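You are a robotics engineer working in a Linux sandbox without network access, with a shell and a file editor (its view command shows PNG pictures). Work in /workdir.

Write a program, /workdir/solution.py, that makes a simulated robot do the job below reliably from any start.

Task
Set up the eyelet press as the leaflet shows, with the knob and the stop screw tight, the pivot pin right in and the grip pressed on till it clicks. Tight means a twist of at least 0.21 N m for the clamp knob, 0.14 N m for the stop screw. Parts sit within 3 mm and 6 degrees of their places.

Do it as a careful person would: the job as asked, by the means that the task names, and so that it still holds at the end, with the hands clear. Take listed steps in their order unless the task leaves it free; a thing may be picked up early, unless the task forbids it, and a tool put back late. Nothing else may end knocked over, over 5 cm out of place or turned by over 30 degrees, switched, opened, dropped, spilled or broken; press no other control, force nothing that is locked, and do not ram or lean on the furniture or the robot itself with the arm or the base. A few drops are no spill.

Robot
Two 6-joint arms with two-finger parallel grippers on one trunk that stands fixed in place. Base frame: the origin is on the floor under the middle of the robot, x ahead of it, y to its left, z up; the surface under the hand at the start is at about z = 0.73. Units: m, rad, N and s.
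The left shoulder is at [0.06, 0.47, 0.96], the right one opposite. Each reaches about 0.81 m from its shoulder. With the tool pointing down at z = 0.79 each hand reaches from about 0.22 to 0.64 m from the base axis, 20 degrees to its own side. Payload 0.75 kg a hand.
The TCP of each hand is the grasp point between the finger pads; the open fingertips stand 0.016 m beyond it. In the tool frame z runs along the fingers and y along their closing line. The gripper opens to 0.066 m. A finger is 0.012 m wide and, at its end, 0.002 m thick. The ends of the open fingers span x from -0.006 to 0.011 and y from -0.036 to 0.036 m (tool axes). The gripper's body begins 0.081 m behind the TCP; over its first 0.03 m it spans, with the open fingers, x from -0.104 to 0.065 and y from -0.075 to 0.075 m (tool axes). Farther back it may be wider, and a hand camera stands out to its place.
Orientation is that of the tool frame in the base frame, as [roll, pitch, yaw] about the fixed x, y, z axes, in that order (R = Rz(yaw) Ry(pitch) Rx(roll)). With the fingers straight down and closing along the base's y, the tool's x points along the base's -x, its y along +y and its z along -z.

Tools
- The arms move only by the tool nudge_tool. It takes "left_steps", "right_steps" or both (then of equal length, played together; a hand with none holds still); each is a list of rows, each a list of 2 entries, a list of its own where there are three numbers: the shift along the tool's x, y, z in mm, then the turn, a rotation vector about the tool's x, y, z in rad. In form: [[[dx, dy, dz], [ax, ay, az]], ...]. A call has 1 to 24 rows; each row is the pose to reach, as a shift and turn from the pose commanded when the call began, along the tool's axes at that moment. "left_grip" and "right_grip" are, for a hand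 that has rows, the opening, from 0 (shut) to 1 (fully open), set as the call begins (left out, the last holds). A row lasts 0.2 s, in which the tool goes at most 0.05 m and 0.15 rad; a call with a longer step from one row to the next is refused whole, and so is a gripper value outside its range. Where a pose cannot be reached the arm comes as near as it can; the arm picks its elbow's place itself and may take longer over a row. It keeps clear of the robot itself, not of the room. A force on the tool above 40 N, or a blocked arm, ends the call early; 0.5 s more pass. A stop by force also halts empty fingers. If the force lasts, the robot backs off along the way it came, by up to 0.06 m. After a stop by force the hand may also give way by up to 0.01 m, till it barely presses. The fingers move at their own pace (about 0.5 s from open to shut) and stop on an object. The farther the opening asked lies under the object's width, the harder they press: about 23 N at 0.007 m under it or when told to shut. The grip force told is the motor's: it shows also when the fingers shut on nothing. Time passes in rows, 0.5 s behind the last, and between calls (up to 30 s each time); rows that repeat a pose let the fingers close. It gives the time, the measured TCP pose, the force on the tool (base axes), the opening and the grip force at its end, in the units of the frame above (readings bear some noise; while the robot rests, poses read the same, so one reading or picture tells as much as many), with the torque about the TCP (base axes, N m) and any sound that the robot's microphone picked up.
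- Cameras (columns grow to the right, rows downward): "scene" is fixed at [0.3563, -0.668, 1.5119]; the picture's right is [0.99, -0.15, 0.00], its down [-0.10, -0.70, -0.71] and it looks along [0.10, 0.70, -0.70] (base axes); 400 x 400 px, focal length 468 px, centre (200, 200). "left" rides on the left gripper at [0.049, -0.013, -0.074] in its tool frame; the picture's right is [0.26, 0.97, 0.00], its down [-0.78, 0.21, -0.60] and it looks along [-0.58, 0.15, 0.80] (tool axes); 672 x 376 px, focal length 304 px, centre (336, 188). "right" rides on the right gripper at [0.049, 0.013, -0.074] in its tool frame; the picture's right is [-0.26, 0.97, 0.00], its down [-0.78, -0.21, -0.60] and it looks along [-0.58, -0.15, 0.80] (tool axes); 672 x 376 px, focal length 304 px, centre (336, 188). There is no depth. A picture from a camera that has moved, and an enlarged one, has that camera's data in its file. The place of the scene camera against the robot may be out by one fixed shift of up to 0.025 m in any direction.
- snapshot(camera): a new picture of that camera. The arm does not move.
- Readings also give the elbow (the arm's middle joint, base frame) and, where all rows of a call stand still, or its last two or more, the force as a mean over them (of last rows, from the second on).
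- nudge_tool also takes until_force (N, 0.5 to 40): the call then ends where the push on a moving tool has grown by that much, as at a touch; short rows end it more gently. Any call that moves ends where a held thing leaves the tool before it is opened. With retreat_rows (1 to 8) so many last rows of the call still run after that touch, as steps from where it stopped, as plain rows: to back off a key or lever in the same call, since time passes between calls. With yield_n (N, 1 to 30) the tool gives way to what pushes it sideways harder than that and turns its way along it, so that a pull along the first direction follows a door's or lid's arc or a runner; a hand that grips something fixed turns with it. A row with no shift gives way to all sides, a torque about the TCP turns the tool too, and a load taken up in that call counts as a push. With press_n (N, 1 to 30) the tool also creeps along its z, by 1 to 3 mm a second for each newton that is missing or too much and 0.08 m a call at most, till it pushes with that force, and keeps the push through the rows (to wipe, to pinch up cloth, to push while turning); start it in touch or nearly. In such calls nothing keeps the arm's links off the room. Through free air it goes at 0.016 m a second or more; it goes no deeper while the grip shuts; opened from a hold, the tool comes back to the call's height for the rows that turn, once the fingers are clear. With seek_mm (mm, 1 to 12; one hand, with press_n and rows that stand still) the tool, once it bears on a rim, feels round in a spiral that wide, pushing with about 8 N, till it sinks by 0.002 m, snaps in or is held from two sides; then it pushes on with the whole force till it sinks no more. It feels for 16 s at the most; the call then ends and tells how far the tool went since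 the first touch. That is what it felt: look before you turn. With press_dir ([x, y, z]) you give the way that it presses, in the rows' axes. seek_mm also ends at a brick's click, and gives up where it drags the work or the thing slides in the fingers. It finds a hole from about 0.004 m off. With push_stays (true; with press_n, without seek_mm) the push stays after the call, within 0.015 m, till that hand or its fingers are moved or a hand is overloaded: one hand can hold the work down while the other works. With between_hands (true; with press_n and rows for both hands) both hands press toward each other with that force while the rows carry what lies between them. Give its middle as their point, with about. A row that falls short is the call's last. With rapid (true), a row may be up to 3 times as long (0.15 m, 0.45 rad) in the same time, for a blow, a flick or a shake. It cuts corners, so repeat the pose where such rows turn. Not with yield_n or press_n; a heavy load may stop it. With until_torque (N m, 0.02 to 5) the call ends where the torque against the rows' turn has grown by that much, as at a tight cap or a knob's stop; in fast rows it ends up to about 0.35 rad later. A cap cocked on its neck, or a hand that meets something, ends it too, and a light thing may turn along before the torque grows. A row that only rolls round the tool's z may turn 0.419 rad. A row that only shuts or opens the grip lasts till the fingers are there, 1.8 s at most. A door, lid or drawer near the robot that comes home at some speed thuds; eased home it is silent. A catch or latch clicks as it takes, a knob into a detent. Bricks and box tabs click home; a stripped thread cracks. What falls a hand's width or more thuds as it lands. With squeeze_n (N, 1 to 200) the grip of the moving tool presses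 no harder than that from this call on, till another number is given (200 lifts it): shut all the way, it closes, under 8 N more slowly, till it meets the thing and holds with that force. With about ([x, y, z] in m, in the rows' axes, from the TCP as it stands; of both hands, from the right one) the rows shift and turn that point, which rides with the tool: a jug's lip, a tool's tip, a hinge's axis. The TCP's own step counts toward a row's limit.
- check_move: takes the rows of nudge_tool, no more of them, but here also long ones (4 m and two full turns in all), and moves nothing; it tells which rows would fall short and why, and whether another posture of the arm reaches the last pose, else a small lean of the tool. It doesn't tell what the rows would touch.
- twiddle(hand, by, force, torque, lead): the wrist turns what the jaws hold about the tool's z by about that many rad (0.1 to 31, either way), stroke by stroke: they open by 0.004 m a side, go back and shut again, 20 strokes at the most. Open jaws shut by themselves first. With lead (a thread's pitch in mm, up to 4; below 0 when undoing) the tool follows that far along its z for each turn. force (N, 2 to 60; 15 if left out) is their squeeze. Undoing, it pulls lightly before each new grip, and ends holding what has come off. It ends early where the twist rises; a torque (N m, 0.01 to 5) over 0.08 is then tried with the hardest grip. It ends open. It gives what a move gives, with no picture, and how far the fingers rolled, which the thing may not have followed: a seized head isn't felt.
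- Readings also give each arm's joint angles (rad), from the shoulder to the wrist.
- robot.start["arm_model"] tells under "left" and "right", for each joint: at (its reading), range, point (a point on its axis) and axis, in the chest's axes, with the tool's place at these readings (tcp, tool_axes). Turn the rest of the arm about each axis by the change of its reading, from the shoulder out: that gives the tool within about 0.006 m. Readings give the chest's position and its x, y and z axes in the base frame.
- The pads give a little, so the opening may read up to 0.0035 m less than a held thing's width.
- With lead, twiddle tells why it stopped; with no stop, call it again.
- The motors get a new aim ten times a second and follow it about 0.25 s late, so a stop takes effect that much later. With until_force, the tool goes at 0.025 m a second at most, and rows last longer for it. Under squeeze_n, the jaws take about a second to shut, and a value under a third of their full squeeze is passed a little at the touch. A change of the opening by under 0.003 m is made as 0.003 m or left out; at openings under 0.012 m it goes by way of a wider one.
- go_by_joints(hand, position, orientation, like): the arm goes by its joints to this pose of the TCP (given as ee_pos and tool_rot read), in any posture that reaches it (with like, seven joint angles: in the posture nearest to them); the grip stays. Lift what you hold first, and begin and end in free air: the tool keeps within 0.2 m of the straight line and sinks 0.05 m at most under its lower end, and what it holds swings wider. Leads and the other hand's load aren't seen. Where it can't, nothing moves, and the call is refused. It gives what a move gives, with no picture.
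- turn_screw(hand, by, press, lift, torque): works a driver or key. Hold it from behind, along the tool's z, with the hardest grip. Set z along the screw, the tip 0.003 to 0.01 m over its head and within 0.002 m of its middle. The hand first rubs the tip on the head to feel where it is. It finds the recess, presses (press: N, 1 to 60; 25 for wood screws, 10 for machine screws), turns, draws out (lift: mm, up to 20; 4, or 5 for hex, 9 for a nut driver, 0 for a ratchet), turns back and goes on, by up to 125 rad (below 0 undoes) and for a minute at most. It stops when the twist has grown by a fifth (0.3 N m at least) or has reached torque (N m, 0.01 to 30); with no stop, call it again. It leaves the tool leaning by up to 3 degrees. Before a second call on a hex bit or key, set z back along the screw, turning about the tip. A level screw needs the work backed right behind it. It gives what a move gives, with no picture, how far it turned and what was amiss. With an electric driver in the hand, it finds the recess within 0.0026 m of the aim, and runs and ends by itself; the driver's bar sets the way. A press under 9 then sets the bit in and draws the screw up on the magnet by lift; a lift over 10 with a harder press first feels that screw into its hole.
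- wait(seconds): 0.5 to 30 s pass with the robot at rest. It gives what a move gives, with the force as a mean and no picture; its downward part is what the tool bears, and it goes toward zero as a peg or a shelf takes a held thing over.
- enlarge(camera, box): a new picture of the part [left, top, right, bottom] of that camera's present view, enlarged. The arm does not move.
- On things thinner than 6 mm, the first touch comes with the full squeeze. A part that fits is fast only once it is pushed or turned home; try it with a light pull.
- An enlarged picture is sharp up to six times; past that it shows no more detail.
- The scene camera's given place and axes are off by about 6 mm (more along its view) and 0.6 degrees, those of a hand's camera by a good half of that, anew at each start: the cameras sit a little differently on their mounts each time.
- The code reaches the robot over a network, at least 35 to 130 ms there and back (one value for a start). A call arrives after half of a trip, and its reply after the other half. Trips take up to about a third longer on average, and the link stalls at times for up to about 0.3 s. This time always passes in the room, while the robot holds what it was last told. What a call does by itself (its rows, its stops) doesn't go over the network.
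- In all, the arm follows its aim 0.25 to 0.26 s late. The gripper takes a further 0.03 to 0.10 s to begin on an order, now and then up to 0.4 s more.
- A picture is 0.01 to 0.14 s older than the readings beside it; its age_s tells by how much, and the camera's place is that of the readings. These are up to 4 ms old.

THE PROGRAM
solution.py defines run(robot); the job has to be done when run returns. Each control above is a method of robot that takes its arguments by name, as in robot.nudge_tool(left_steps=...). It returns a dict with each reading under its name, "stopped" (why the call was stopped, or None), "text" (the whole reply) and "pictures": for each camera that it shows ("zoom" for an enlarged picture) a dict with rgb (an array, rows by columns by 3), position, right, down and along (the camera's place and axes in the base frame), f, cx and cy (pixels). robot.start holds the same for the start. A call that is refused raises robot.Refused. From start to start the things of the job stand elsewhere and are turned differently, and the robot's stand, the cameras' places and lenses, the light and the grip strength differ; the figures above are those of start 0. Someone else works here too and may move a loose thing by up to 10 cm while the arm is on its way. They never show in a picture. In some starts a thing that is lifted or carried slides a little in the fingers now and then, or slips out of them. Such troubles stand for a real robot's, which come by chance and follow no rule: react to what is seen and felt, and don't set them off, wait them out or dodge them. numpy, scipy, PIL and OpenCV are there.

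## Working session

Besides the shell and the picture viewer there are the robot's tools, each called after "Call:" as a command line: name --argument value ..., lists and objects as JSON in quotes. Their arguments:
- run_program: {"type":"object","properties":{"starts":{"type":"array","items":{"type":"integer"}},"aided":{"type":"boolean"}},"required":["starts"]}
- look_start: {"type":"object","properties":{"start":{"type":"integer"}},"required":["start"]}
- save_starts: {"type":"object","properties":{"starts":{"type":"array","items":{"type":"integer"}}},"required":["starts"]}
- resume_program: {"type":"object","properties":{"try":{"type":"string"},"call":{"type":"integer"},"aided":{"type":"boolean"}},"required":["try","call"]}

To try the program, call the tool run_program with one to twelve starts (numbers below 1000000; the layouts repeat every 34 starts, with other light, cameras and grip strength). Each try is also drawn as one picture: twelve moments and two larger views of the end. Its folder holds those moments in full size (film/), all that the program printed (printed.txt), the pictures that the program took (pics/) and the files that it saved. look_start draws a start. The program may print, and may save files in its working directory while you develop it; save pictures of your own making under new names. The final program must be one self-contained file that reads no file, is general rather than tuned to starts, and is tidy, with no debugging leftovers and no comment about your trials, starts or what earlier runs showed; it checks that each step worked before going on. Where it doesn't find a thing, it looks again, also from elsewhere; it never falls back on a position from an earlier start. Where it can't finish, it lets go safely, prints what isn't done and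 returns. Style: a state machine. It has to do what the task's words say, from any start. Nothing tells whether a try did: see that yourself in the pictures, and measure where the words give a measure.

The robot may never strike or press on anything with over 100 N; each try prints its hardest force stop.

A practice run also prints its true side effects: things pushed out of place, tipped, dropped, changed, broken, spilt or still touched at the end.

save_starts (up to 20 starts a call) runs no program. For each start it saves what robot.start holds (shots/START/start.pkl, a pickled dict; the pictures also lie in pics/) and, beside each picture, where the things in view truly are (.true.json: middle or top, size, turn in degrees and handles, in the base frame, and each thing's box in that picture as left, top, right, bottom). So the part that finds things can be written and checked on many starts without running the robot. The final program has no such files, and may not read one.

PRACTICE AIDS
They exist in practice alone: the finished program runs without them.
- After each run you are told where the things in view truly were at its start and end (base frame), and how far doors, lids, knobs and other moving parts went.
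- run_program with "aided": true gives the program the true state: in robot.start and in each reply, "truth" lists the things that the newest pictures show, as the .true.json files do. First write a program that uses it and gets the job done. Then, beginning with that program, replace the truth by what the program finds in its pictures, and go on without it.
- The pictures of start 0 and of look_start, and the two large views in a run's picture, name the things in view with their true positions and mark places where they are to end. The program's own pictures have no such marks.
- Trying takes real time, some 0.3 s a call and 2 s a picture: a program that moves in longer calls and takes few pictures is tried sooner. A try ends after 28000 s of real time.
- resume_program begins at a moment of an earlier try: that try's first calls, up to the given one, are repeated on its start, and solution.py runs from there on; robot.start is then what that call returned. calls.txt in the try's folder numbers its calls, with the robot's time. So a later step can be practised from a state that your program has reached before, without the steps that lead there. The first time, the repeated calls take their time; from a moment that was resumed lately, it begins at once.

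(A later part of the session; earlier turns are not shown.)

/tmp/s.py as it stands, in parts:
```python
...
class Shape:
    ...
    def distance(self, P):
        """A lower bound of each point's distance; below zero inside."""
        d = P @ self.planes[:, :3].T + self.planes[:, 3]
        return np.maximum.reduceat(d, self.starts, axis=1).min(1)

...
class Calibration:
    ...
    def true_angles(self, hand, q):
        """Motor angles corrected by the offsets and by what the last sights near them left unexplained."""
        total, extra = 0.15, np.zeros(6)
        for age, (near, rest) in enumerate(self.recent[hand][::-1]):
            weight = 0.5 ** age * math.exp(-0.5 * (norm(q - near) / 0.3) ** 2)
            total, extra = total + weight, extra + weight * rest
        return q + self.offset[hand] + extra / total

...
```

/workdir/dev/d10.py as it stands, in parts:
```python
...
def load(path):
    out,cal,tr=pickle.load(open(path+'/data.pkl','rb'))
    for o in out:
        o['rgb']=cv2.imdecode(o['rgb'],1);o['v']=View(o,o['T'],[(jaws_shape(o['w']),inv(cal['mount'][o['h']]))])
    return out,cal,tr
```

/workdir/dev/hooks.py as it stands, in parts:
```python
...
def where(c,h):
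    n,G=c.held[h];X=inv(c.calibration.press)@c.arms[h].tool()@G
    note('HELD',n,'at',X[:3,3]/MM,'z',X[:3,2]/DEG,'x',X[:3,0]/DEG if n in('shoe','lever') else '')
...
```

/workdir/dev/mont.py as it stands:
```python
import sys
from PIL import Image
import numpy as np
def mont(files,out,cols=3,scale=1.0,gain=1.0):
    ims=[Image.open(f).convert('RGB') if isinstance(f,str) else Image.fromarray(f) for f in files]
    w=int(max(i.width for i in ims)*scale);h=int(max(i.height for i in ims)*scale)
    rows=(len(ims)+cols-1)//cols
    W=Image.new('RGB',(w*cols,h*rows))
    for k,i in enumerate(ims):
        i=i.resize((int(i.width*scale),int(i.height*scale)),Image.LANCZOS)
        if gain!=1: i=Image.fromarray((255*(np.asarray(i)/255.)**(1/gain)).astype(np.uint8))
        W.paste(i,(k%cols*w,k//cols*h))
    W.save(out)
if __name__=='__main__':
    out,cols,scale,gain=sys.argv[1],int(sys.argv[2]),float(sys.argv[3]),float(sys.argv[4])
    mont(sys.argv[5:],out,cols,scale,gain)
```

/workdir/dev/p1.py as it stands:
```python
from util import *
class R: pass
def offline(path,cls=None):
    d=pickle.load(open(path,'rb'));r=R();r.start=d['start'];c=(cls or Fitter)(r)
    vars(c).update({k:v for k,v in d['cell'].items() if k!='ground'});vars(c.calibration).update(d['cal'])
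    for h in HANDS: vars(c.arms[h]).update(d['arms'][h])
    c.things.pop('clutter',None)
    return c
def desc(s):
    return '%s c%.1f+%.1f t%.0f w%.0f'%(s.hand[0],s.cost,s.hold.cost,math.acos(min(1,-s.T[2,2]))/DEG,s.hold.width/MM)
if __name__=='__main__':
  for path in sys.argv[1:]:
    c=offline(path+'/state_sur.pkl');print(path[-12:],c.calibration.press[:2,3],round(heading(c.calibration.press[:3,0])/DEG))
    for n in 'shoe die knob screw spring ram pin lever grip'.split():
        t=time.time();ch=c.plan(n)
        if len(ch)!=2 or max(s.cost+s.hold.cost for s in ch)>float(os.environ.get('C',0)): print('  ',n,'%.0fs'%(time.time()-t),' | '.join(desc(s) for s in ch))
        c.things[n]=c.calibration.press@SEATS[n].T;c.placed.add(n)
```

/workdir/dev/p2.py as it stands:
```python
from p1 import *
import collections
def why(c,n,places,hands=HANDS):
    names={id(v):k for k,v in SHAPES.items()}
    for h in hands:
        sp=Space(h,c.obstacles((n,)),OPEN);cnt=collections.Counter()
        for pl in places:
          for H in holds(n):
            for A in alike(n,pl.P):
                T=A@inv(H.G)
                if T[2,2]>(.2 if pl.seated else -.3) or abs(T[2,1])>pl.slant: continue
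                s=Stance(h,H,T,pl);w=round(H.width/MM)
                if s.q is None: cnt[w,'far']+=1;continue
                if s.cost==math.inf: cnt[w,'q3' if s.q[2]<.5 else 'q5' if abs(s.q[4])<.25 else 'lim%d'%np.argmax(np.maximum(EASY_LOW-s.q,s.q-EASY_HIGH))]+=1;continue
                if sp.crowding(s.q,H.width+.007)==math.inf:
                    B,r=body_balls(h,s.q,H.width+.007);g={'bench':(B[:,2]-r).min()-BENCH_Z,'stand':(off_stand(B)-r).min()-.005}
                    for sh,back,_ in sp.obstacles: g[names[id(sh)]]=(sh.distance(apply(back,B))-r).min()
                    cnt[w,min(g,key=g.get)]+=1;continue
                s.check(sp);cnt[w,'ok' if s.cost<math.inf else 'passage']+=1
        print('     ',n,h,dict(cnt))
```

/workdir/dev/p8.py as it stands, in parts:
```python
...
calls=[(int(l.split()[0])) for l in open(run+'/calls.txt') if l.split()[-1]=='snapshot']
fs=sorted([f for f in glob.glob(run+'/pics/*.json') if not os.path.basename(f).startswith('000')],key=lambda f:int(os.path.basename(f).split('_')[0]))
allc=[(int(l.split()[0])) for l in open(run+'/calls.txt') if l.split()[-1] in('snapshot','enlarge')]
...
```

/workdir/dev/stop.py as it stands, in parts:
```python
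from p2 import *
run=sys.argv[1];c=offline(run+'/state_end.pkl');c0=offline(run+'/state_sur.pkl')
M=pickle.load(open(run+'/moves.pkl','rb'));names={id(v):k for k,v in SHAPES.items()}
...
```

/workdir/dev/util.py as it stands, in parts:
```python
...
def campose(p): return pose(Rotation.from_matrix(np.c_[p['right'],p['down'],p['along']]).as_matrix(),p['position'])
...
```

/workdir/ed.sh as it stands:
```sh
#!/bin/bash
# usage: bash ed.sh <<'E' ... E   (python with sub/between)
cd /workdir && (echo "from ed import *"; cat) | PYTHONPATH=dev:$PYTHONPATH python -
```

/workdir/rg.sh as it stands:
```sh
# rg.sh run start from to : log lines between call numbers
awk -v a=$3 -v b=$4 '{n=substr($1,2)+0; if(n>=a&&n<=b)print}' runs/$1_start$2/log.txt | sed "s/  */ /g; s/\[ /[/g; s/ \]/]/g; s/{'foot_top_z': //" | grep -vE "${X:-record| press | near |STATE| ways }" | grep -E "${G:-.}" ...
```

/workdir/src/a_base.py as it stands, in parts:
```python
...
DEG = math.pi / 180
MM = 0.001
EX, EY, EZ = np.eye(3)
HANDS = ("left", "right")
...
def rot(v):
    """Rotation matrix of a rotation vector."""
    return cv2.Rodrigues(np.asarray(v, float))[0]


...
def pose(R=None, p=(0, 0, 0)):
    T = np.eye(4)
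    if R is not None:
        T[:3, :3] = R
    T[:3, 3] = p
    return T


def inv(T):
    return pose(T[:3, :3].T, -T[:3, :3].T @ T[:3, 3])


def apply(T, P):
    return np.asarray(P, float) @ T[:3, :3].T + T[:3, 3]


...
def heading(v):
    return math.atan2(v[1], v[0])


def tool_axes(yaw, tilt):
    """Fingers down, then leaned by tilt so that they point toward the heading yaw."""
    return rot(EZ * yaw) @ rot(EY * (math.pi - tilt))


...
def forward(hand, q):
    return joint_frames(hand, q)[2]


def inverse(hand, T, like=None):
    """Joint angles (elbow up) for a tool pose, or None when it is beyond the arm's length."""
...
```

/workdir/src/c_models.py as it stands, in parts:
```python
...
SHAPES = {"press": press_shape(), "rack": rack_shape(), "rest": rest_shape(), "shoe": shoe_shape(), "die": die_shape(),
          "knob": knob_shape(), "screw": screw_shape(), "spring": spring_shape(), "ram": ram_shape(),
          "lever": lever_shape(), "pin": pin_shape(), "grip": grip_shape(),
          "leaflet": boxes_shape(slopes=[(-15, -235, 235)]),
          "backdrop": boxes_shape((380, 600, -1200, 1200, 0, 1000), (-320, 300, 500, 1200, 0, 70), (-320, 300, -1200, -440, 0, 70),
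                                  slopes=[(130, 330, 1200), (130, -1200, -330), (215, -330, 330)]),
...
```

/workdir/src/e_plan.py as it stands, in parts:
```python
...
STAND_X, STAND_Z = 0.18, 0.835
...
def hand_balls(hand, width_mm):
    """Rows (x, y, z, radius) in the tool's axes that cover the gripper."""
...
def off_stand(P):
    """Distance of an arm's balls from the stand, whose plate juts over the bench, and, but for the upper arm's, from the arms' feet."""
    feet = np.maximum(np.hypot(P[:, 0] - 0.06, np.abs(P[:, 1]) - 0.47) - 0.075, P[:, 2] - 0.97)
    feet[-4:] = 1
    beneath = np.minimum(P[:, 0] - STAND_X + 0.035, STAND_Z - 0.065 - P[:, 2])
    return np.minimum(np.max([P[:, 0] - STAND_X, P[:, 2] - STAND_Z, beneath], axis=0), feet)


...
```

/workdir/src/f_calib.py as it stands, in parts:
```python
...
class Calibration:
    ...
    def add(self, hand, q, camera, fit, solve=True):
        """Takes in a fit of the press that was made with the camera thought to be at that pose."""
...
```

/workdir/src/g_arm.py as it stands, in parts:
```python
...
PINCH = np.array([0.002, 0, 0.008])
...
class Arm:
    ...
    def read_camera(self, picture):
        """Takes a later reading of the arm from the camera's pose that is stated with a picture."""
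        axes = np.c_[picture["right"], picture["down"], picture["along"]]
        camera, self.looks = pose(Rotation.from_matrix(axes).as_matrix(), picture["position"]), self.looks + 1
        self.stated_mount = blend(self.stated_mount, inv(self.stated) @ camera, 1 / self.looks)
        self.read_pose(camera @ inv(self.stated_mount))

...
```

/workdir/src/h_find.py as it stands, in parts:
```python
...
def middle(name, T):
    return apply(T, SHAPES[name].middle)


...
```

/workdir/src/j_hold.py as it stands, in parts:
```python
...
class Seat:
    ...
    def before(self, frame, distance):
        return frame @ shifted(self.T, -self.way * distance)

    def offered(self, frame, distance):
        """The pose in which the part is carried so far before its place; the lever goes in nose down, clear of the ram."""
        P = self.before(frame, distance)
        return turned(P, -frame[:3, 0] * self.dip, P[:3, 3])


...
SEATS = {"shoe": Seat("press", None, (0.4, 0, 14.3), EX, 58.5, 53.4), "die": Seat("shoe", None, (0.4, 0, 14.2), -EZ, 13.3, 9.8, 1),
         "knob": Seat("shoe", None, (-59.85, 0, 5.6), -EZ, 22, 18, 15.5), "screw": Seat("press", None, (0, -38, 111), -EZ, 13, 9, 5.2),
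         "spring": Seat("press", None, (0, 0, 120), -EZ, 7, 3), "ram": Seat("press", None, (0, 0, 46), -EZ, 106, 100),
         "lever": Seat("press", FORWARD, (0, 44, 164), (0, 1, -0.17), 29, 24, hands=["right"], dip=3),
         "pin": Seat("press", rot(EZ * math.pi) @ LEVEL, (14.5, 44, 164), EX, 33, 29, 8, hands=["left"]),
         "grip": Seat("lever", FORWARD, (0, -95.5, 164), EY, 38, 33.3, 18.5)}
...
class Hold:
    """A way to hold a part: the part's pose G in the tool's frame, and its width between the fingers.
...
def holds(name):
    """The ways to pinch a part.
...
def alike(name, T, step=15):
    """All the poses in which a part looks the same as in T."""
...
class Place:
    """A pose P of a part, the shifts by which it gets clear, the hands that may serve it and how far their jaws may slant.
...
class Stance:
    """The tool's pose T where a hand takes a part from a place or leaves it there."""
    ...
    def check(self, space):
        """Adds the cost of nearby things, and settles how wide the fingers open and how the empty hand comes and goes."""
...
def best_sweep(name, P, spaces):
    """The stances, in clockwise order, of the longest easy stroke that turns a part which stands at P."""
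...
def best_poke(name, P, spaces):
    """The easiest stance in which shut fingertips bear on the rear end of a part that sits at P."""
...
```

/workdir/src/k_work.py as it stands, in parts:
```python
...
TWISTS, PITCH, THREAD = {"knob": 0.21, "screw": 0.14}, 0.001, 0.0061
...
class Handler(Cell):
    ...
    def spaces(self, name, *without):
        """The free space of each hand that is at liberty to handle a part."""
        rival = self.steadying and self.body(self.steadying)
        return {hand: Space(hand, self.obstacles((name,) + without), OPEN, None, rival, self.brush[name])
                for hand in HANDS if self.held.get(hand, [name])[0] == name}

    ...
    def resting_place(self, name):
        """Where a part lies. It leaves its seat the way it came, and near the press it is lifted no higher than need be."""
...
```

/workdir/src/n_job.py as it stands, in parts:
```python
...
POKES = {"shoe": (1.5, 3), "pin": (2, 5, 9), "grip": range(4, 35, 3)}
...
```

```bash
cd /workdir && cat > dev/lay2.py <<'E'
from util import *
best={}
for f in sorted(glob.glob('/workdir/runs/*/state_sur.pkl')):
    n=int(f.split('start')[1].split('/')[0].split('_')[0])%34
    best[n]=f
import __main__
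for n,f in sorted(best.items()):
    d=pickle.load(open(f,'rb'));P=d['cal']['press']
    print(n,f.split('/')[3],np.round(P[:2,3]/MM),round(heading(P[:3,0])/DEG),end=' | ')
E
cd dev; python lay2.py; ls ../runs/064_start20; grep -c . ../runs/064_start20/calls.txt
```

```text
0 056_start136 [547. -39.] 14 | 1 063_start205 [451. 104.] 13 | 2 063_start240 [582. -33.] 11 | 3 056_start207 [462.   4.] -4 | 4 056_start208 [508.  20.] -8 | 5 056_start209 [538.  25.] 33 | 6 063_start210 [523. -78.] -4 | 7 056_start211 [ 499. -127.] 3 | 8 063_start212 [496.  24.] 7 | 9 056_start213 [387. -65.] 1 | 10 056_start214 [431. 172.] 33 | 11 063_start215 [452.  91.] 8 | 12 063_start250 [ 539. -118.] 12 | 13 063_start217 [496. 111.] 5 | 14 063_start218 [442. -44.] 4 | 15 056_start219 [390. 162.] 13 | 16 063_start220 [403. 105.] 6 | 17 063_start221 [381. 116.] 12 | 18 063_start222 [442.  37.] -1 | 19 063_start223 [ 413. -180.] 6 | 21 065_start21 [528. -28.] 5 | 22 065_start22 [367. -72.] 0 | 23 065_start23 [434. 161.] 14 | 24 065_start24 [464. -73.] 13 | 27 065_start27 [474. 151.] 12 | 30 065_start30 [432.  37.] -6 | 31 065_start31 [374.  19.] 5 | calls.txt
film
film.png
pics
printed.txt
solution.py
739
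```

```bash
cd /workdir && cat > dev/q1.py <<'E'
from p2 import *
c=offline(sys.argv[1]+'/state_sur.pkl',Job);n='lever'
for p in 'shoe die knob screw spring ram'.split():
    c.things[p]=c.calibration.press@SEATS[p].T;c.placed.add(p)
c.things.pop('pin')
frame,seat=c.frame(n),SEATS[n]
out=frame[:3,:3]@seat.way*(seat.release-seat.entry)
pl=Place(seat.offered(frame, seat.release), [out], seat.hands, slant=2, seated=True)
rest=c.resting_place(n);h='right';sp=c.spaces(n)[h]
print(c.things['lever'][:3,2],middle(n,c.things[n]))
for H in holds(n):
    res=[]
    for place in (pl,rest):
        best=(math.inf,None);bq=None
        for A in alike(n,place.P):
            s=Stance(h,H,A@inv(H.G),place)
            if s.T[2,2]>0.2 or abs(s.T[2,1])>.5: continue
            if s.cost<math.inf: s.check(sp)
            if s.cost<=best[0]: best=(s.cost,s.q)
        res.append(best)
    if res[0][1] is not None:
        R=inv(H.G);print(np.round(apply(R,PINCH)/MM),round(H.width/MM),'lean',round(math.asin(-H.G[2,2])/DEG),'cam','tail' if H.G[0,2]>0 else 'nose','hold %.1f'%H.cost,'seat %.1f'%res[0][0],res[0][1],'pick %.1f'%res[1][0])
E
cd dev; python q1.py ../runs/065_start23 | cut -c1-150
```

```text
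[ 0.15 -0.99  0.  ] [ 0.37 -0.06  0.76]
[-1.  0. 77.] 12 lean 70 cam nose hold 1.0 seat 3.3 [0.77 1.16 0.57 1.2  1.03 1.62] pick inf
[ 1.  0. 81.] 12 lean 70 cam nose hold 5.9 seat 2.1 [0.76 1.14 0.6  1.21 1.03 1.61] pick inf
[ 2.  0. 83.] 12 lean 70 cam nose hold 6.3 seat 1.8 [0.76 1.13 0.62 1.21 1.03 1.6 ] pick inf
[-1.  0. 77.] 12 lean 60 cam nose hold 4.7 seat inf [0.79 1.26 0.27 0.9  1.15 1.93] pick inf
[ 2.  0. 81.] 12 lean 60 cam nose hold 5.6 seat inf [0.78 1.21 0.36 0.92 1.13 1.89] pick inf
[ 3.  0. 83.] 12 lean 60 cam nose hold 6.0 seat inf [0.78 1.19 0.39 0.93 1.12 1.87] pick inf
[ 2.  0. 81.] 12 lean 60 cam tail hold 21.6 seat inf [ 0.79  1.24  0.28  0.9   1.15 -1.21] pick 2.4
[ 3.  0. 83.] 12 lean 60 cam tail hold 22.0 seat inf [ 0.79  1.22  0.33  0.91  1.14 -1.23] pick 2.1
[-0. -0. 77.] 12 lean 70 cam tail hold 21.0 seat 4.1 [ 0.77  1.16  0.55  1.19  1.03 -1.5 ] pick inf
[ 1.  0. 81.] 12 lean 70 cam tail hold 21.9 seat 2.6 [ 0.76  1.14  0.59  1.2   1.03 -1.52] pick inf
[ 2.  0. 83.] 12 lean 70 cam tail hold 22.3 seat 2.2 [ 0.76  1.13  0.6   1.2   1.03 -1.53] pick inf
[-1.  0. 91.] 12 lean 70 cam nose hold 8.0 seat 1.3 [0.75 1.11 0.68 1.23 1.03 1.56] pick inf
[ 1.  0. 95.] 12 lean 70 cam nose hold 8.9 seat 1.1 [0.74 1.09 0.7  1.23 1.03 1.55] pick inf
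[ 2.  0. 97.] 12 lean 70 cam nose hold 9.3 seat 1.1 [0.74 1.08 0.71 1.24 1.03 1.54] pick inf
[-1.  0. 91.] 12 lean 60 cam nose hold 7.7 seat 7.9 [0.77 1.14 0.51 0.96 1.09 1.81] pick inf
[ 2.  0. 95.] 12 lean 60 cam nose hold 8.6 seat 4.4 [0.76 1.12 0.54 0.96 1.09 1.79] pick inf
[ 3.  0. 97.] 12 lean 60 cam nose hold 9.0 seat 3.7 [0.76 1.11 0.56 0.97 1.09 1.79] pick inf
[-0. -0. 91.] 12 lean 60 cam tail hold 23.7 seat 13.0 [ 0.77  1.15  0.48  0.95  1.1  -1.31] pick 3.8
[ 2.  0. 95.] 12 lean 60 cam tail hold 24.6 seat 7.3 [ 0.77  1.12  0.51  0.95  1.1  -1.33] pick 3.0
[ 3.  0. 97.] 12 lean 60 cam tail hold 25.0 seat 5.4 [ 0.77  1.12  0.53  0.96  1.1  -1.33] pick 2.5
[-0. -0. 91.] 12 lean 70 cam tail hold 24.0 seat 1.3 [ 0.75  1.11  0.66  1.22  1.03 -1.57] pick inf
[ 1.  0. 95.] 12 lean 70 cam tail hold 24.9 seat 1.2 [ 0.74  1.09  0.69  1.23  1.04 -1.58] pick inf
[ 2.  0. 97.] 12 lean 70 cam tail hold 25.3 seat 1.1 [ 0.74  1.08  0.7   1.23  1.04 -1.59] pick inf
```

```bash
cd /workdir && grep -n -A12 "def lever_shape" src/c_models.py; grep -n '"lever"' src/c_models.py; cd dev; sed -i 's/^c=offline/PINCHES["lever"]+=[(106,12.1,5),(120,12.1,7),(130,12.1,9)]\nc=offline/' q1.py; python q1.py ../runs/065_start23 | grep -v "inf" | cut -c1-150; python q1.py ../runs/065_start27 | grep -v "inf" | cut -c1-150; cd ..; G="PLAN lever|inspect lever|cradle|gauge |TROUBLE" W=130 bash rg.sh 065 27 400 900
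```

```text
163:def lever_shape():
164-    """Origin in the eye; z runs to the tang, y along the eye, x up."""
165-    s = Shape(0.8)
166-    h, w, shoulder, tang, end = V(7.64), V(6.05), V(138.18), V(4.72), V(172.9)
167-    s.prism([(shoulder, -h), (shoulder, h)] + arc(0, 0, h, 90, 270, 12), -w, w, ALONG_Y)
168-    profile = [(tang, shoulder), (tang, V(170.8)), (V(2.11), end)]
169-    s.lathe([(tang + 1, shoulder)] + profile + [(0, end)], n=24)
170-    s.rod(profile)
171-    eye = V(4.68)
172-    for side in (1, -1):
173-        s.hole(eye, w, pose(rot(EX * side * 90 * DEG)))
174-    return s.done()
175-
226:          "lever": lever_shape(), "pin": pin_shape(), "grip": grip_shape(),
[ 0.15 -0.99  0.  ] [ 0.37 -0.06  0.76]
[-0. -0. 91.] 12 lean 60 cam tail hold 23.7 seat 13.0 [ 0.77  1.15  0.48  0.95  1.1  -1.31] pick 3.8
[ 2.  0. 95.] 12 lean 60 cam tail hold 24.6 seat 7.3 [ 0.77  1.12  0.51  0.95  1.1  -1.33] pick 3.0
[ 3.  0. 97.] 12 lean 60 cam tail hold 25.0 seat 5.4 [ 0.77  1.12  0.53  0.96  1.1  -1.33] pick 2.5
[ -0.  -0. 105.] 12 lean 60 cam tail hold 25.7 seat 1.8 [ 0.75  1.08  0.61  0.98  1.08 -1.38] pick 5.9
[  2.   0. 109.] 12 lean 60 cam tail hold 26.6 seat 1.3 [ 0.75  1.06  0.63  0.98  1.08 -1.39] pick 4.5
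[  3.   0. 111.] 12 lean 60 cam tail hold 27.0 seat 1.2 [ 0.75  1.06  0.64  0.98  1.08 -1.4 ] pick 4.4
[  2.   0. 123.] 12 lean 50 cam nose hold 12.4 seat 5.1 [0.76 1.07 0.53 0.76 1.18 1.91] pick 4.2
[  3.   0. 124.] 12 lean 50 cam nose hold 12.8 seat 4.5 [0.75 1.06 0.54 0.76 1.18 1.91] pick 2.8
[  2.   0. 123.] 12 lean 50 cam tail hold 26.1 seat 10.5 [ 0.76  1.09  0.49  0.75  1.2  -1.2 ] pick 4.4
[  4.   0. 124.] 12 lean 50 cam tail hold 26.5 seat 8.8 [ 0.76  1.08  0.5   0.75  1.2  -1.21] pick 2.9
[  2.   0. 123.] 12 lean 60 cam tail hold 28.6 seat 0.8 [ 0.73  1.02  0.72  1.    1.08 -1.45] pick 4.8
[  3.   0. 125.] 12 lean 60 cam tail hold 29.0 seat 0.8 [ 0.72  1.01  0.73  1.01  1.08 -1.45] pick 3.7
[ -1.   0. 129.] 12 lean 50 cam nose hold 13.5 seat 2.1 [0.75 1.04 0.59 0.77 1.16 1.88] pick 2.4
[  2.   0. 133.] 12 lean 50 cam nose hold 14.4 seat 1.6 [0.74 1.03 0.61 0.78 1.17 1.87] pick 1.8
[  3.   0. 134.] 12 lean 50 cam nose hold 14.8 seat 1.4 [0.74 1.02 0.62 0.78 1.17 1.87] pick 1.9
[ -0.  -0. 129.] 12 lean 50 cam tail hold 27.2 seat 3.2 [ 0.75  1.05  0.56  0.77  1.18 -1.24] pick 1.9
[  2.   0. 133.] 12 lean 50 cam tail hold 28.1 seat 2.4 [ 0.75  1.04  0.58  0.77  1.18 -1.25] pick 1.1
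[  4.   0. 134.] 12 lean 50 cam tail hold 28.5 seat 2.1 [ 0.74  1.03  0.59  0.77  1.18 -1.25] pick 1.0
[ -0.  -0. 129.] 12 lean 60 cam tail hold 29.7 seat 0.7 [ 0.72  1.    0.76  1.02  1.07 -1.47] pick 2.8
[  2.   0. 133.] 12 lean 60 cam tail hold 30.6 seat 0.7 [ 0.71  0.99  0.78  1.02  1.08 -1.48] pick 1.5
[  3.   0. 135.] 12 lean 60 cam tail hold 31.0 seat 0.6 [ 0.71  0.98  0.78  1.02  1.08 -1.48] pick 1.4
[ 0.07 -1.    0.  ] [ 0.49 -0.06  0.76]
[ -0.  -0. 129.] 12 lean 60 cam tail hold 29.7 seat 8.6 [ 0.67  1.13  0.5   0.97  1.15 -1.36] pick 2.6
[  2.   0. 133.] 12 lean 60 cam tail hold 30.6 seat 4.9 [ 0.66  1.11  0.53  0.97  1.15 -1.38] pick 1.5
[  3.   0. 135.] 12 lean 60 cam tail hold 31.0 seat 4.2 [ 0.66  1.1   0.54  0.97  1.15 -1.38] pick 1.4
[526] TROUBLE the ram has slipped out 
[562] PLAN lever l c1.8+5.5 t31 | l c12.7+5.5 t58 | r c4.7+2.5 t30 | r c6.3+2.5 t89
[572] inspect lever 0.735 271 [1.03 0.14 2.02] [0.07 -1.71 0.11] 11.9
[572] PLAN lever l c11.6+0.0 t57 | r c4.7+2.5 t30 | r c6.3+2.5 t89
[577] inspect lever 0.756 249 [-0.45 -0.4 -1.15] [0.02 0.99 0.05] 11.9
[597] PLAN lever r c3.4+2.5 t31 | r c6.3+2.5 t89
[612] inspect lever 0.809 298 [0.28 -0.48 0.14] [-0.22 0.03 -0.38] 15.5
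[612] PLAN lever r c6.4+0.0 t89
[619] inspect lever 0.898 278 [0.38 0.15 0.29] [-0.15 0.38 -0.27] 15.5
[621] inspect lever 0.901 276 [-0.08 0.05 -0.23] [0.09 0.45 0.14] 15.5
[626] gauge 0.782 205 [0.23 0.36 -1.51] [0.69 0.7 0.68 0.68 0.65 0.65 0.78 0.78 0.65 0.64 0.55 0.54 0.54 0.45 0.4]
[632] inspect lever 0.834 249 [-0.01 0. 0.03] [-0.14 -0.79 -0.23] 15.5
[632] cradle [-0.66 0.42 -0.56]
[653] inspect lever 0.824 247 [-0. 0.04 -0.14] [-0.19 -0.9 -0.31] 15.5
[685] gauge swing 0.76 133 0.062
```

```bash
cd /workdir && nproc; ls runs/065_start22/pics | head -8; cat > dev/q2.py <<'E'
from p2 import *
import json
run=sys.argv[1];c=offline(run+'/state_end.pkl');out=[]
for f in sorted(glob.glob(run+'/pics/*.json')):
    h='left' if 'left' in f else 'right' if 'right' in f else None
    if not h or 'true' in f: continue
    p=json.load(open(f))
    if 'position' not in p: print(p);break
    cam=campose(p);q=inverse(h,cam@inv(c.arms[h].stated_mount))
    if q is None: continue
    T=forward(h,c.calibration.true_angles(h,q))@c.calibration.mount[h]
    P=np.array([(STAND_X,y,STAND_Z) for y in np.arange(-.6,.6,.004)]);X=apply(inv(T),P);X=X[X[:,2]>.02]
    uv=X[:,:2]/X[:,2:]*p['f']+(p['cx'],p['cy']);ok=(uv>0).all(1)&(uv<(671,375)).all(1)
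    if ok.sum()>15:
        im=cv2.imread(f[:-4]+'png');im=(255*(im/255.)**(1/1.8)).astype(np.uint8)
        for u,v in uv[ok].astype(int): cv2.circle(im,(u,v),1,(0,255,255),-1)
        cv2.putText(im,str(np.round(T[:3,3]/MM)),(5,15),0,.5,(0,0,255));cv2.imwrite('/tmp/q2_%s_%02d.png'%(run[-2:],len(out)),im);out.append(f)
print(len(out))
E
cd dev; rm -f /tmp/q2_*; python q2.py ../runs/065_start22;  python q2.py ../runs/065_start31; python q2.py ../runs/065_start23; ls /tmp/q2_*
```

```text
2
000_left.json
000_left.png
000_right.json
000_right.png
000_scene.json
000_scene.png
007_left.json
007_left.png
12
14
16
/tmp/q2_22_00.png
/tmp/q2_22_01.png
/tmp/q2_22_02.png
/tmp/q2_22_03.png
/tmp/q2_22_04.png
/tmp/q2_22_05.png
/tmp/q2_22_06.png
/tmp/q2_22_07.png
/tmp/q2_22_08.png
/tmp/q2_22_09.png
/tmp/q2_22_10.png
/tmp/q2_22_11.png
/tmp/q2_23_00.png
/tmp/q2_23_01.png
/tmp/q2_23_02.png
/tmp/q2_23_03.png
/tmp/q2_23_04.png
/tmp/q2_23_05.png
/tmp/q2_23_06.png
/tmp/q2_23_07.png
/tmp/q2_23_08.png
/tmp/q2_23_09.png
/tmp/q2_23_10.png
/tmp/q2_23_11.png
/tmp/q2_23_12.png
/tmp/q2_23_13.png
/tmp/q2_23_14.png
/tmp/q2_23_15.png
/tmp/q2_31_00.png
/tmp/q2_31_01.png
/tmp/q2_31_02.png
/tmp/q2_31_03.png
/tmp/q2_31_04.png
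/tmp/q2_31_05.png
/tmp/q2_31_06.png
/tmp/q2_31_07.png
/tmp/q2_31_08.png
/tmp/q2_31_09.png
/tmp/q2_31_10.png
/tmp/q2_31_11.png
/tmp/q2_31_12.png
/tmp/q2_31_13.png
```

```bash
cd /workdir && python dev/mont.py pics/m1.png 3 0.7 1.0 /tmp/q2_22_*.png
```

```text
(no output)
```

View /workdir/pics/m1.png

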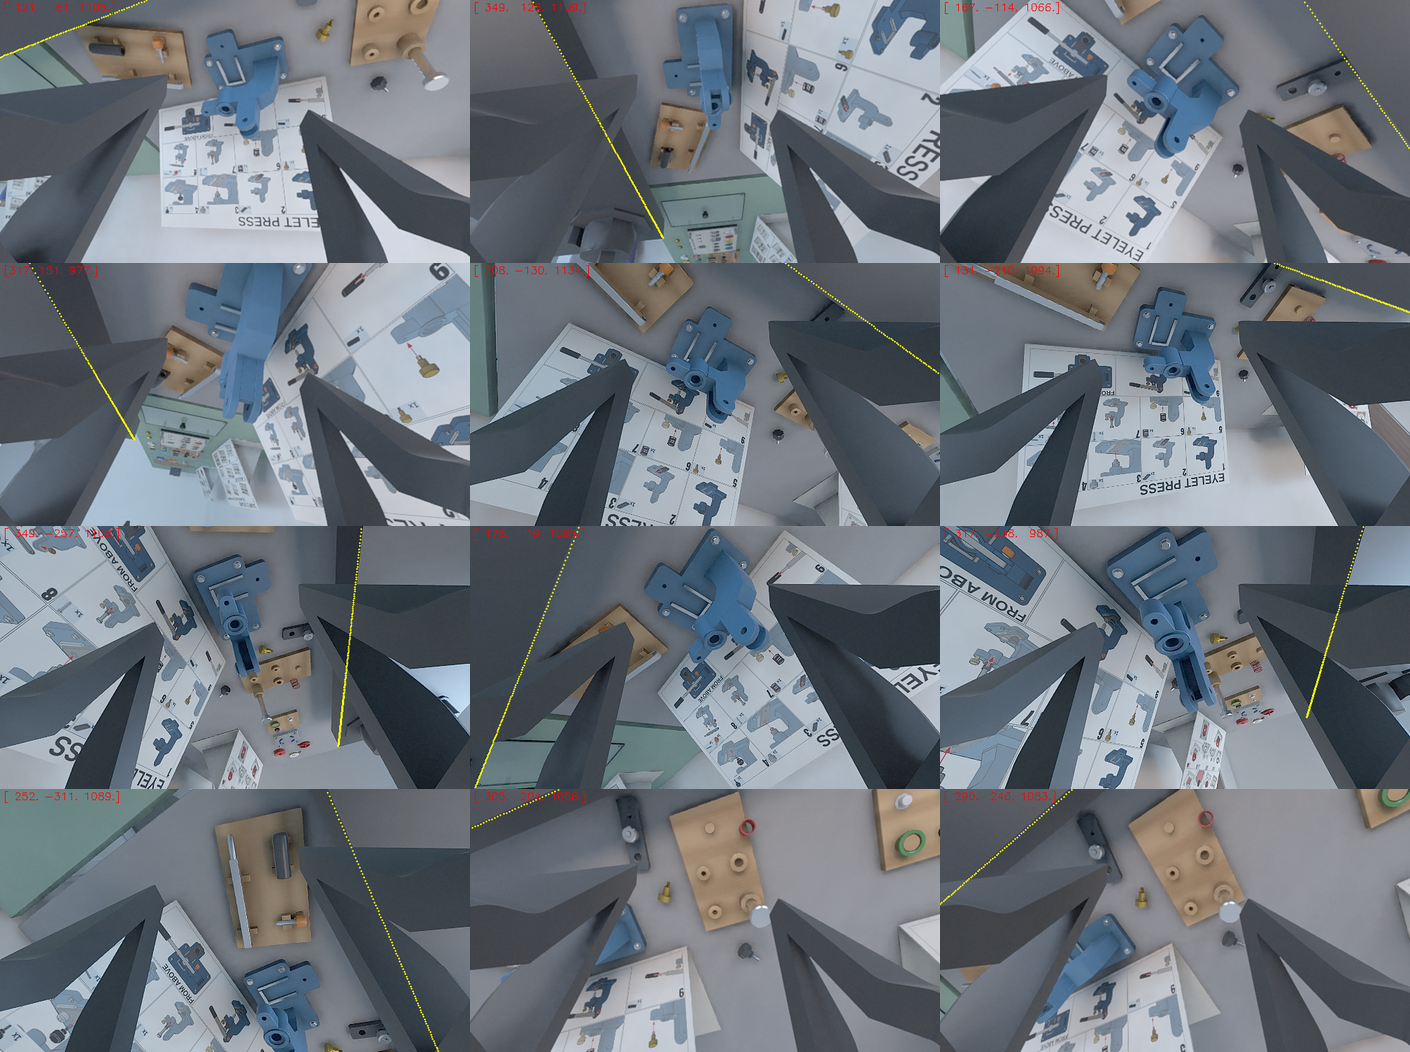

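```bash
cd /workdir && bash ed.sh <<'E'
sub('e_','''    return np.minimum(np.max([P[:, 0] - STAND_X, P[:, 2] - STAND_Z, beneath], axis=0), feet)''','''    beyond = P[:, ::2] - (STAND_X, STAND_Z)
    plate = np.where(beyond.min(1) > 0, np.hypot(*beyond.T), beyond.max(1))
    return np.minimum(np.maximum(plate, beneath), feet)''')
sub('e_','off_stand(P) - r - 0.005]','off_stand(P) - r - 0.003]')
sub('j_','''[*range(-170, 171, 10)] + [-55, 55] * (name == "die")):''','''[*range(-170, 171, 10), *ODD_LEANS.get(name, ())]):''')
sub('j_','''DEPTHS = {''','''ODD_LEANS = {"shoe": (-15, -5, 5, 15), "die": (-55, 55)}
DEPTHS = {''')
sub('j_','''                found.append(Hold(G, width * MM, cost + blind + awkward, cost == 0 and depth == 7 and abs(lean) <= 70))''','''                if blind < 12:
                    found.append(Hold(G, width * MM, cost + blind + awkward, cost == 0 and depth == 7 and abs(lean) <= 70))''')
E
cat > dev/q3.py <<'E'
from p2 import *
c=offline('../runs/065_start22/state_sur.pkl',Job)
P0=c.calibration.press;rel={k:inv(P0)@c.things[k] for k in ('backdrop','leaflet')}
def seat_cost(n):
    frame,seat=c.frame(n),SEATS[n]
    out=frame[:3,:3]@seat.way*(seat.release-seat.entry)
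    pl=Place(seat.offered(frame, seat.release), [out] + [out + EZ * 0.02] * (n == "shoe"), seat.hands, slant=2, seated=True,turn=8 * DEG * (n == "screw"))
    sp=c.spaces(n);S=[]
    for h in seat.hands:
        for H in holds(n):
            for A in alike(n,pl.P):
                T=A@inv(H.G)
                if T[2,2]<.2:
                    s=Stance(h,H,T,pl)
                    if s.cost<math.inf:S.append(s)
    S.sort(key=lambda s:s.cost+s.hold.cost);best=None
    for s in S:
        if best and s.cost+s.hold.cost>best.cost+best.hold.cost: break
        s.check(sp[s.hand])
        if s.cost<math.inf and (not best or s.cost+s.hold.cost<best.cost+best.hold.cost): best=s
    return best
def at(x,y,a):
    P=c.calibration.press=pose(rot(EZ*a*DEG),(x,y,P0[2,3]));c.things={k:P@T for k,T in rel.items()};c.placed=set();return P
if __name__=='__main__':
  for x in (.345,.355,.365,.375,.385):
    for y,a in ((-.15,-5),(0,0),(.15,10),(.15,30)):
        at(x,y,a);s=seat_cost('shoe');print(x,y,a,s and (desc(s),round(apply(inv(s.hold.G),PINCH)[0]/MM)),end=' || ')
    print()
E
cd dev; python q3.py
```

```text
0.345 -0.15 -5 None || 0.345 0 0 None || 0.345 0.15 10 None || 0.345 0.15 30 ('l c7.8+1.2 t10 w30', -51) || 
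0.355 -0.15 -5 None || 0.355 0 0 None || 0.355 0.15 10 None || 0.355 0.15 30 ('l c6.3+1.2 t15 w30', -51) || 
0.365 -0.15 -5 None || 0.365 0 0 None || 0.365 0.15 10 None || 0.365 0.15 30 ('l c5.1+1.3 t20 w30', -52) || 
0.375 -0.15 -5 ('r c7.2+1.2 t10 w30', -51) || 0.375 0 0 ('l c7.8+1.2 t10 w30', -51) || 0.375 0.15 10 ('l c6.8+1.2 t10 w30', -51) || 0.375 0.15 30 ('l c5.1+1.3 t20 w30', -52) || 
0.385 -0.15 -5 ('r c6.2+1.2 t15 w30', -51) || 0.385 0 0 ('l c6.1+1.2 t15 w30', -51) || 0.385 0.15 10 ('l c5.0+1.3 t20 w30', -52) || 0.385 0.15 30 ('r c3.7+1.4 t30 w30', -52) || 
```

```bash
cd /workdir && cat > dev/q4.py <<'E'
from q3 import *
P=at(.367,-.07,0);seat=SEATS['shoe'];balls=hand_balls('left',37)
for along in (-60,-55,-50,-45,-40,-35):
  for lean in (-5,0,5,8,10,15,20):
    R=tool_axes(0,lean*DEG);pinch=np.array([along, 0, 3.5 * math.cos(lean * DEG) + 5.6 * abs(math.sin(lean * DEG)) + 2.9])
    X=pose(R, (pinch - R @ (2.2, 0, 13)) * MM);r=[]
    for h in HANDS:
        balls=hand_balls(h,37)
        B=apply(seat.T@X,balls[:,:3]);g=SHAPES['press'].distance(B)-balls[:,3]+(balls[:,2]>0);k=g.argmin()
        B=apply(seat.before(P,seat.entry)@X,balls[:,:3]);s=(off_stand(B)-balls[:,3]).min()
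        r.append('%5.1f %s st %5.1f'%(g[k]/MM,np.round(balls[k]/MM).astype(int),s/MM))
    if g[k]>-.003 and s>-.002: print(along,lean,r[0])
E
cd dev; python q4.py; cat ../src/m_secure.py
```

```text
-60 0  -2.8 [-31   0 -96  12] st   7.6
-60 5   3.1 [ -98   12 -108   13] st  -1.5
-55 5   0.6 [-31   0 -96  12] st   2.7
-50 5  -2.3 [-31   0 -96  12] st   7.3
-50 8   2.0 [-31   0 -96  12] st   1.9
-50 10   3.1 [ -98   12 -108   13] st  -1.5
-45 8  -1.0 [-31   0 -96  12] st   6.7
-45 10   1.5 [-31   0 -96  12] st   3.4
-40 8  -1.1 [ -10    0 -122   33] st  11.6
-40 10  -0.3 [-31   0 -96  12] st   8.3
-40 15   3.1 [ -98   12 -108   13] st   1.0
-35 10  -1.8 [-19  -9 -94  15] st  13.3
-35 15   1.5 [-31   0 -96  12] st   6.0
-35 20   3.7 [ -98   12 -108   13] st  -0.7


# ------------------------------------------------------ checking and securing

class Finisher(Fitter):
    """Checks parts that are in their seats, and drives them home."""

    def shortfall(self, name):
        """How far a part in its seat still has to go."""
        return (SEATS[name].T[:3, 3] - apply(inv(self.frame(name)), self.things[name][:3, 3])) @ SEATS[name].way

    def sway(self):
        """The shift that would bring the grip to the middle of the lever's sideways play."""
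        press = self.calibration.press
        return -press[:3, 0] * middle("grip", inv(press) @ self.things["grip"])[0]

    def fit_seated(self, hand, name, views, least, within=math.inf):
        """Fits a part on the line of its way in; tells whether it is there, straight and within so much of its seat."""
        shape, seat, frame, others = SHAPES[name], SEATS[name], self.frame(name), self.screens(hand, [name])
        turn = (0.005, 0.005, 0.015) if name == "shoe" else (0.03, 0.03, 0.6 if name in SPINS else 0.03)
        prior = spread(0.0003 if name == "lever" else 0.0008 + 0.004 * np.abs(seat.way), turn, frame[:3, :3])
        rough = [view.crop(middle(name, frame @ seat.T), shape.radius + 0.025, 2200) for view in views[1::2]]
        distances = (0, 0.003, 0.006, 0.009, self.shortfall(name))
        starts = [spun(seat.before(frame, d), a * DEG) for d in distances if d < within for a in SPINS.get(name, (0,))]
        if name == "lever":
            starts = [turned(starts[0], EZ * a * DEG, starts[0][:3, 3]) for a in (0, -2, 2)]
        fits = []
        for batch in (starts, [seat.before(frame, d * MM) for d in range(13, 50, 4) if name == "shoe" and d * MM < within]):
            fits += [(fit_edges(shape, T, rough, prior, others, (4, 3, 2), most=300), T) for T in batch]
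            fit, start = max(fits, key=lambda pair: pair[0].support)
            if fit.support > 0.8:
                break
        fit = fit_edges(shape, fit.T, views, prior, others, (3, 2, 1.3), start)
        off = gap(frame @ seat.T, fit.T)[0] @ frame[:3, :3]
        astray = max(norm(np.cross(off, seat.way)), off @ seat.way)
        straight = astray < 0.003 and norm(swing(start[:3, 2], fit.T[:3, 2])) < 6 * DEG
        there = merit(fit) > least and straight and -off @ seat.way < within
        note("seated", name, merit(fit), fit.count, max(f.support for f, _ in fits[:5]), len(fits), off / MM, swing(start[:3, 2], fit.T[:3, 2]) / DEG, colour_share(name, fit.T, views[-1], self.neutral[hand]))
        show("seated_" + name, views[-1], [(shape, fit.T)], others)
        if there:
            self.things[name] = fit.T
        return there

    def measure(self, name, hand, within):
        """Sees a part and the press in the same pictures, from other sides if need be; tells whether it is in its seat.

        How the lever and its grip are swung shows only from above.
        """
        seat, radius = SEATS[name], SHAPES[name].radius
        place = self.frame(name) @ seat.T
        spot = apply(place, {"shoe": (-0.05, 0, 0.012), "grip": -EZ * 0.01}.get(name, EZ * PINCHES[name][0][0] * MM))
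        for eye in [eye for eye in (hand, OTHER[hand], hand) if eye != self.steadying]:
            views = []
            self.park(OTHER[eye])
            for side in [EZ] * (name in ("lever", "grip")) + [self.broadside(eye, name, spot)]:
                if self.visit(eye, spot, 0.18 + radius / 2, side + self.rng.normal(size=3) * 0.1, without=SEATS, room=0.025):
                    pair = [self.look(eye), self.look(eye, middle(name, place), radius + 0.025)]
                    views += pair if self.sight_press(eye, pair) else []
            framed = views and (seat.host == "press" or self.fit_seated(eye, seat.host, views, 0.4))
            if framed and self.fit_seated(eye, name, views, 0.54, within):
                return True
        return False

    def stroke(self, sweep, height, squeeze):
        """Grips a head, turns it through a sweep, opens and turns back; tells the turns made and the twist felt at their end."""
        hand, arm = sweep[0].hand, self.arms[sweep[0].hand]
        path = arm.postures([shifted(stance.T, EZ * height) for stance in sweep])
        arm.opening = 0
        stopped = arm.follow(path[1:], pace=1, free=False, push=-EZ, squeeze_n=squeeze)
        reached = int(np.argmin([norm(q - arm.angles()) for q in path]))
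        twist = (arm.reply[hand + "_torque"] + np.cross(gap(sweep[0].place.P, arm.tool())[0], arm.reply[hand + "_ft_force"]))[2]
        note("stroke", height / MM, reached, len(path) - 1, arm.width / MM, twist, arm.reply[hand + "_torque"][2], arm.reply[hand + "_ft_force"])
        if abs(arm.width - sweep[0].hold.width) > 0.005:
            raise Trouble("the fingers missed the head that they were to turn")
        arm.opening = sweep[0].opening
        arm.follow(path[max(reached - 1, 0)::-1], pace=1, squeeze_n=200)
        return reached / (len(path) - 1) * (len(sweep) - 1) * NOTCH / 360, math.inf if stopped else twist

    def tighten(self, name):
        """Runs a thread down with a grip that slips before it strips; tells whether the twist grew by as much as is asked."""
        sweep = best_sweep(name, self.calibration.press @ SEATS[name].T, self.spaces(name))
        if not sweep:
            raise Trouble("there is no way to turn the " + name)
        hand, arm, height = sweep[0].hand, self.arms[sweep[0].hand], self.shortfall(name)
        height = THREAD if height > THREAD - 0.002 else height
        T = shifted(sweep[0].T, EZ * height)
        sweep[0].opening = sweep[0].hold.width + 0.012
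        self.approach(hand, T, -T[:3, 2] * 0.04, sweep[0].opening)
        self.sight_press(hand, [self.look(hand)])
        arm.settle(T, PINCH, 0.001)
        loose, felt = [0.1], 0
        while height > (-0.3 if felt > 1 else -1.5) * PITCH:
            turns, twist = self.stroke(sweep, max(height, 0), 22 if height > PITCH else 30)
            height -= max(turns, 0.05) * PITCH
            if height > PITCH:
                loose.append(twist)
            else:
                felt += twist - np.median(loose) > TWISTS[name]
            if twist == math.inf and height < 0.3 * PITCH:
                break
        self.withdraw(hand)
        return felt > 0

    def poke(self, name, forces):
        """Presses a part home with shut fingertips, harder and harder; tells whether it clicked."""
        stance = best_poke(name, self.things[name], self.spaces(name))
        if stance is None:
            self.make_room(name)
            return False
        hand, arm, out = stance.hand, self.arms[stance.hand], stance.place.exits[0]
        self.approach(hand, stance.T, out, 0)
        arm.settle(shifted(stance.T, unit(out) * 0.003), limit=0.001)
        T, arm.heard = shifted(stance.T, -unit(out) * self.shortfall(name)), ""
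        aim = T
        for force in forces:
            stopped = arm.line(aim, free=False, pace=0.003, push=-unit(out) * force)
            stray = gap(arm.tool(), T)[0]
            note("poke", force, -stray @ self.calibration.press[:3, :3] / MM, np.array(arm.reply[hand + "_ft_force"]) @ self.calibration.press[:3, :3])
            if stopped or arm.clicked() or norm(stray) > 0.007:
                break
            aim = shifted(aim, stray - unit(out) * (stray @ unit(out)))
        arm.relax()
        self.withdraw(hand)
        return arm.clicked()

    def straighten(self):
        """Swings the lever straight by shutting the fingers lightly round the place where the grip belongs."""
        stance = best_grasp("grip", shifted(self.things["grip"], self.sway()), [], self.spaces("grip"))[1]
        if stance is None:
            raise Trouble("there is no way to straighten the lever")
        hand, arm, T = stance.hand, self.arms[stance.hand], stance.T
        self.approach(hand, T, stance.back * 0.05, 0.05)
        self.sight_press(hand, [self.look(hand)])
        arm.settle(T, PINCH, (0.0007, 0.002, 0.001))
        note("straighten", self.sway() @ self.calibration.press[:3, :3] / MM, (inv(T) @ arm.tool())[:3, 3] / MM, T[2, 1])
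        arm.grip(0, 10)
        self.withdraw(hand)
```

```bash
cd /workdir && cat > dev/q5.py <<'E'
from q3 import *
L={0:(547,-39,14),1:(451,104,13),2:(582,-33,11),5:(538,25,33),6:(523,-78,-4),7:(499,-127,3),9:(387,-65,1),10:(431,172,33),12:(539,-118,12),13:(496,111,5),15:(390,162,13),16:(403,105,6),17:(381,116,12),19:(413,-180,6),22:(367,-72,0),23:(434,161,14),27:(474,151,12),30:(432,37,-6),31:(374,19,5)}
for k,(x,y,a) in L.items():
    P=at(x*MM,y*MM,a);out=[]
    for n in SEATS:
        s=seat_cost(n);t='%s %s'%(n[:3],'%s%.0f+%.0f'%(s.hand[0],s.cost,s.hold.cost) if s else 'NONE')
        c.things[n]=P@SEATS[n].T;c.placed.add(n)
        if n in POKES:
            for d in (0.002,0.02)[:1+(n=='shoe')]:
                p=best_poke(n,SEATS[n].before(P,d),c.spaces(n));t+=' p'+(p.hand[0] if p else 'NONE')
        if n in TWISTS: t+=' s%d'%len(best_sweep(n,c.things[n],c.spaces(n)))
        out.append(t)
    print(k,' | '.join(out),flush=True)
E
cd dev; time python q5.py
```

```text
0 sho r2+2 pr pr | die r6+2 | kno r0+0 s15 | scr r0+0 s16 | spr r2+0 | ram r2+2 | lev r1+1 | pin l0+0 pl | gri r0+0 pr
1 sho r2+2 pr pr | die l3+2 | kno l0+0 s15 | scr l0+0 s19 | spr l1+0 | ram l1+0 | lev r1+1 | pin l0+0 pl | gri r0+0 pr
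2 sho r2+2 pr pr | die r5+2 | kno r0+0 s13 | scr r0+0 s13 | spr r3+1 | ram r3+1 | lev r3+2 | pin l0+0 pl | gri r0+0 pr
5 sho r2+2 pr pr | die r5+2 | kno r0+0 s16 | scr r0+0 s11 | spr r10+2 | ram r3+2 | lev r4+2 | pin l0+0 pl | gri r0+0 pr
6 sho r2+2 pr pr | die r5+2 | kno r0+0 s16 | scr r0+0 s19 | spr r0+1 | ram r2+1 | lev r0+0 | pin l0+0 pr | gri r0+0 pr
7 sho r2+2 pr pr | die r5+2 | kno r0+0 s11 | scr r0+0 s19 | spr r0+1 | ram r1+0 | lev r0+0 | pin l0+0 pl | gri r0+0 pr
9 sho r6+1 pNONE pNONE | die r5+2 | kno l0+0 s12 | scr r0+0 s19 | spr r1+0 | ram r1+0 | lev r0+0 | pin l0+0 pl | gri r0+0 pr
10 sho l2+2 pr pl | die l3+2 | kno l0+0 s15 | scr l0+0 s19 | spr l1+0 | ram l1+0 | lev r3+2 | pin l0+0 pl | gri r0+0 pr
12 sho r3+2 pr pr | die r6+2 | kno r0+0 s16 | scr r0+0 s19 | spr r0+1 | ram r2+1 | lev r0+0 | pin l0+0 pl | gri r0+0 pr
13 sho l2+2 pl pl | die l3+2 | kno l0+0 s15 | scr l0+0 s19 | spr l1+0 | ram l1+0 | lev r1+1 | pin l0+0 pl | gri r0+0 pr
15 sho l5+1 pl pNONE | die l3+2 | kno l0+0 s14 | scr l0+0 s19 | spr l1+0 | ram l1+0 | lev r1+1 | pin l0+0 pl | gri r0+0 pr
16 sho l4+1 pl pNONE | die l3+2 | kno l0+0 s14 | scr l0+0 s19 | spr l1+0 | ram l1+0 | lev r1+0 | pin l0+0 pl | gri r0+0 pr
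17 sho l5+1 pNONE pNONE | die l3+2 | kno l0+0 s15 | scr l0+0 s19 | spr l1+0 | ram l1+0 | lev r1+0 | pin l0+0 pl | gri r0+0 pr
19 sho r3+2 pr pNONE | die r9+2 | kno r0+0 s11 | scr r0+0 s19 | spr r1+0 | ram r1+0 | lev r0+0 | pin l0+0 pr | gri r0+0 pr
22 sho NONE pNONE pNONE | die r6+2 | kno l0+0 s13 | scr r0+0 s19 | spr r1+0 | ram r1+0 | lev r0+0 | pin l0+0 pl | gri r0+0 pr
23 sho l2+2 pl pl | die l3+2 | kno l0+0 s15 | scr l0+0 s19 | spr l1+0 | ram l1+0 | lev r3+1 | pin l0+0 pl | gri r0+0 pr
27 sho l2+2 pl pl | die l3+2 | kno l0+0 s15 | scr l0+0 s19 | spr l1+0 | ram l1+0 | lev r3+2 | pin l0+0 pl | gri r0+0 pr
30 sho r2+2 pr pr | die l3+2 | kno l0+0 s15 | scr r0+0 s18 | spr r0+1 | ram l1+0 | lev r0+0 | pin l0+0 pr | gri r0+0 pr
31 sho l7+1 pNONE pNONE | die l4+2 | kno l0+0 s16 | scr r0+0 s19 | spr l1+0 | ram l1+0 | lev r0+0 | pin l0+0 pl | gri r0+0 pr
real	2m20.787s
user	2m9.218s
sys	0m11.061s
```

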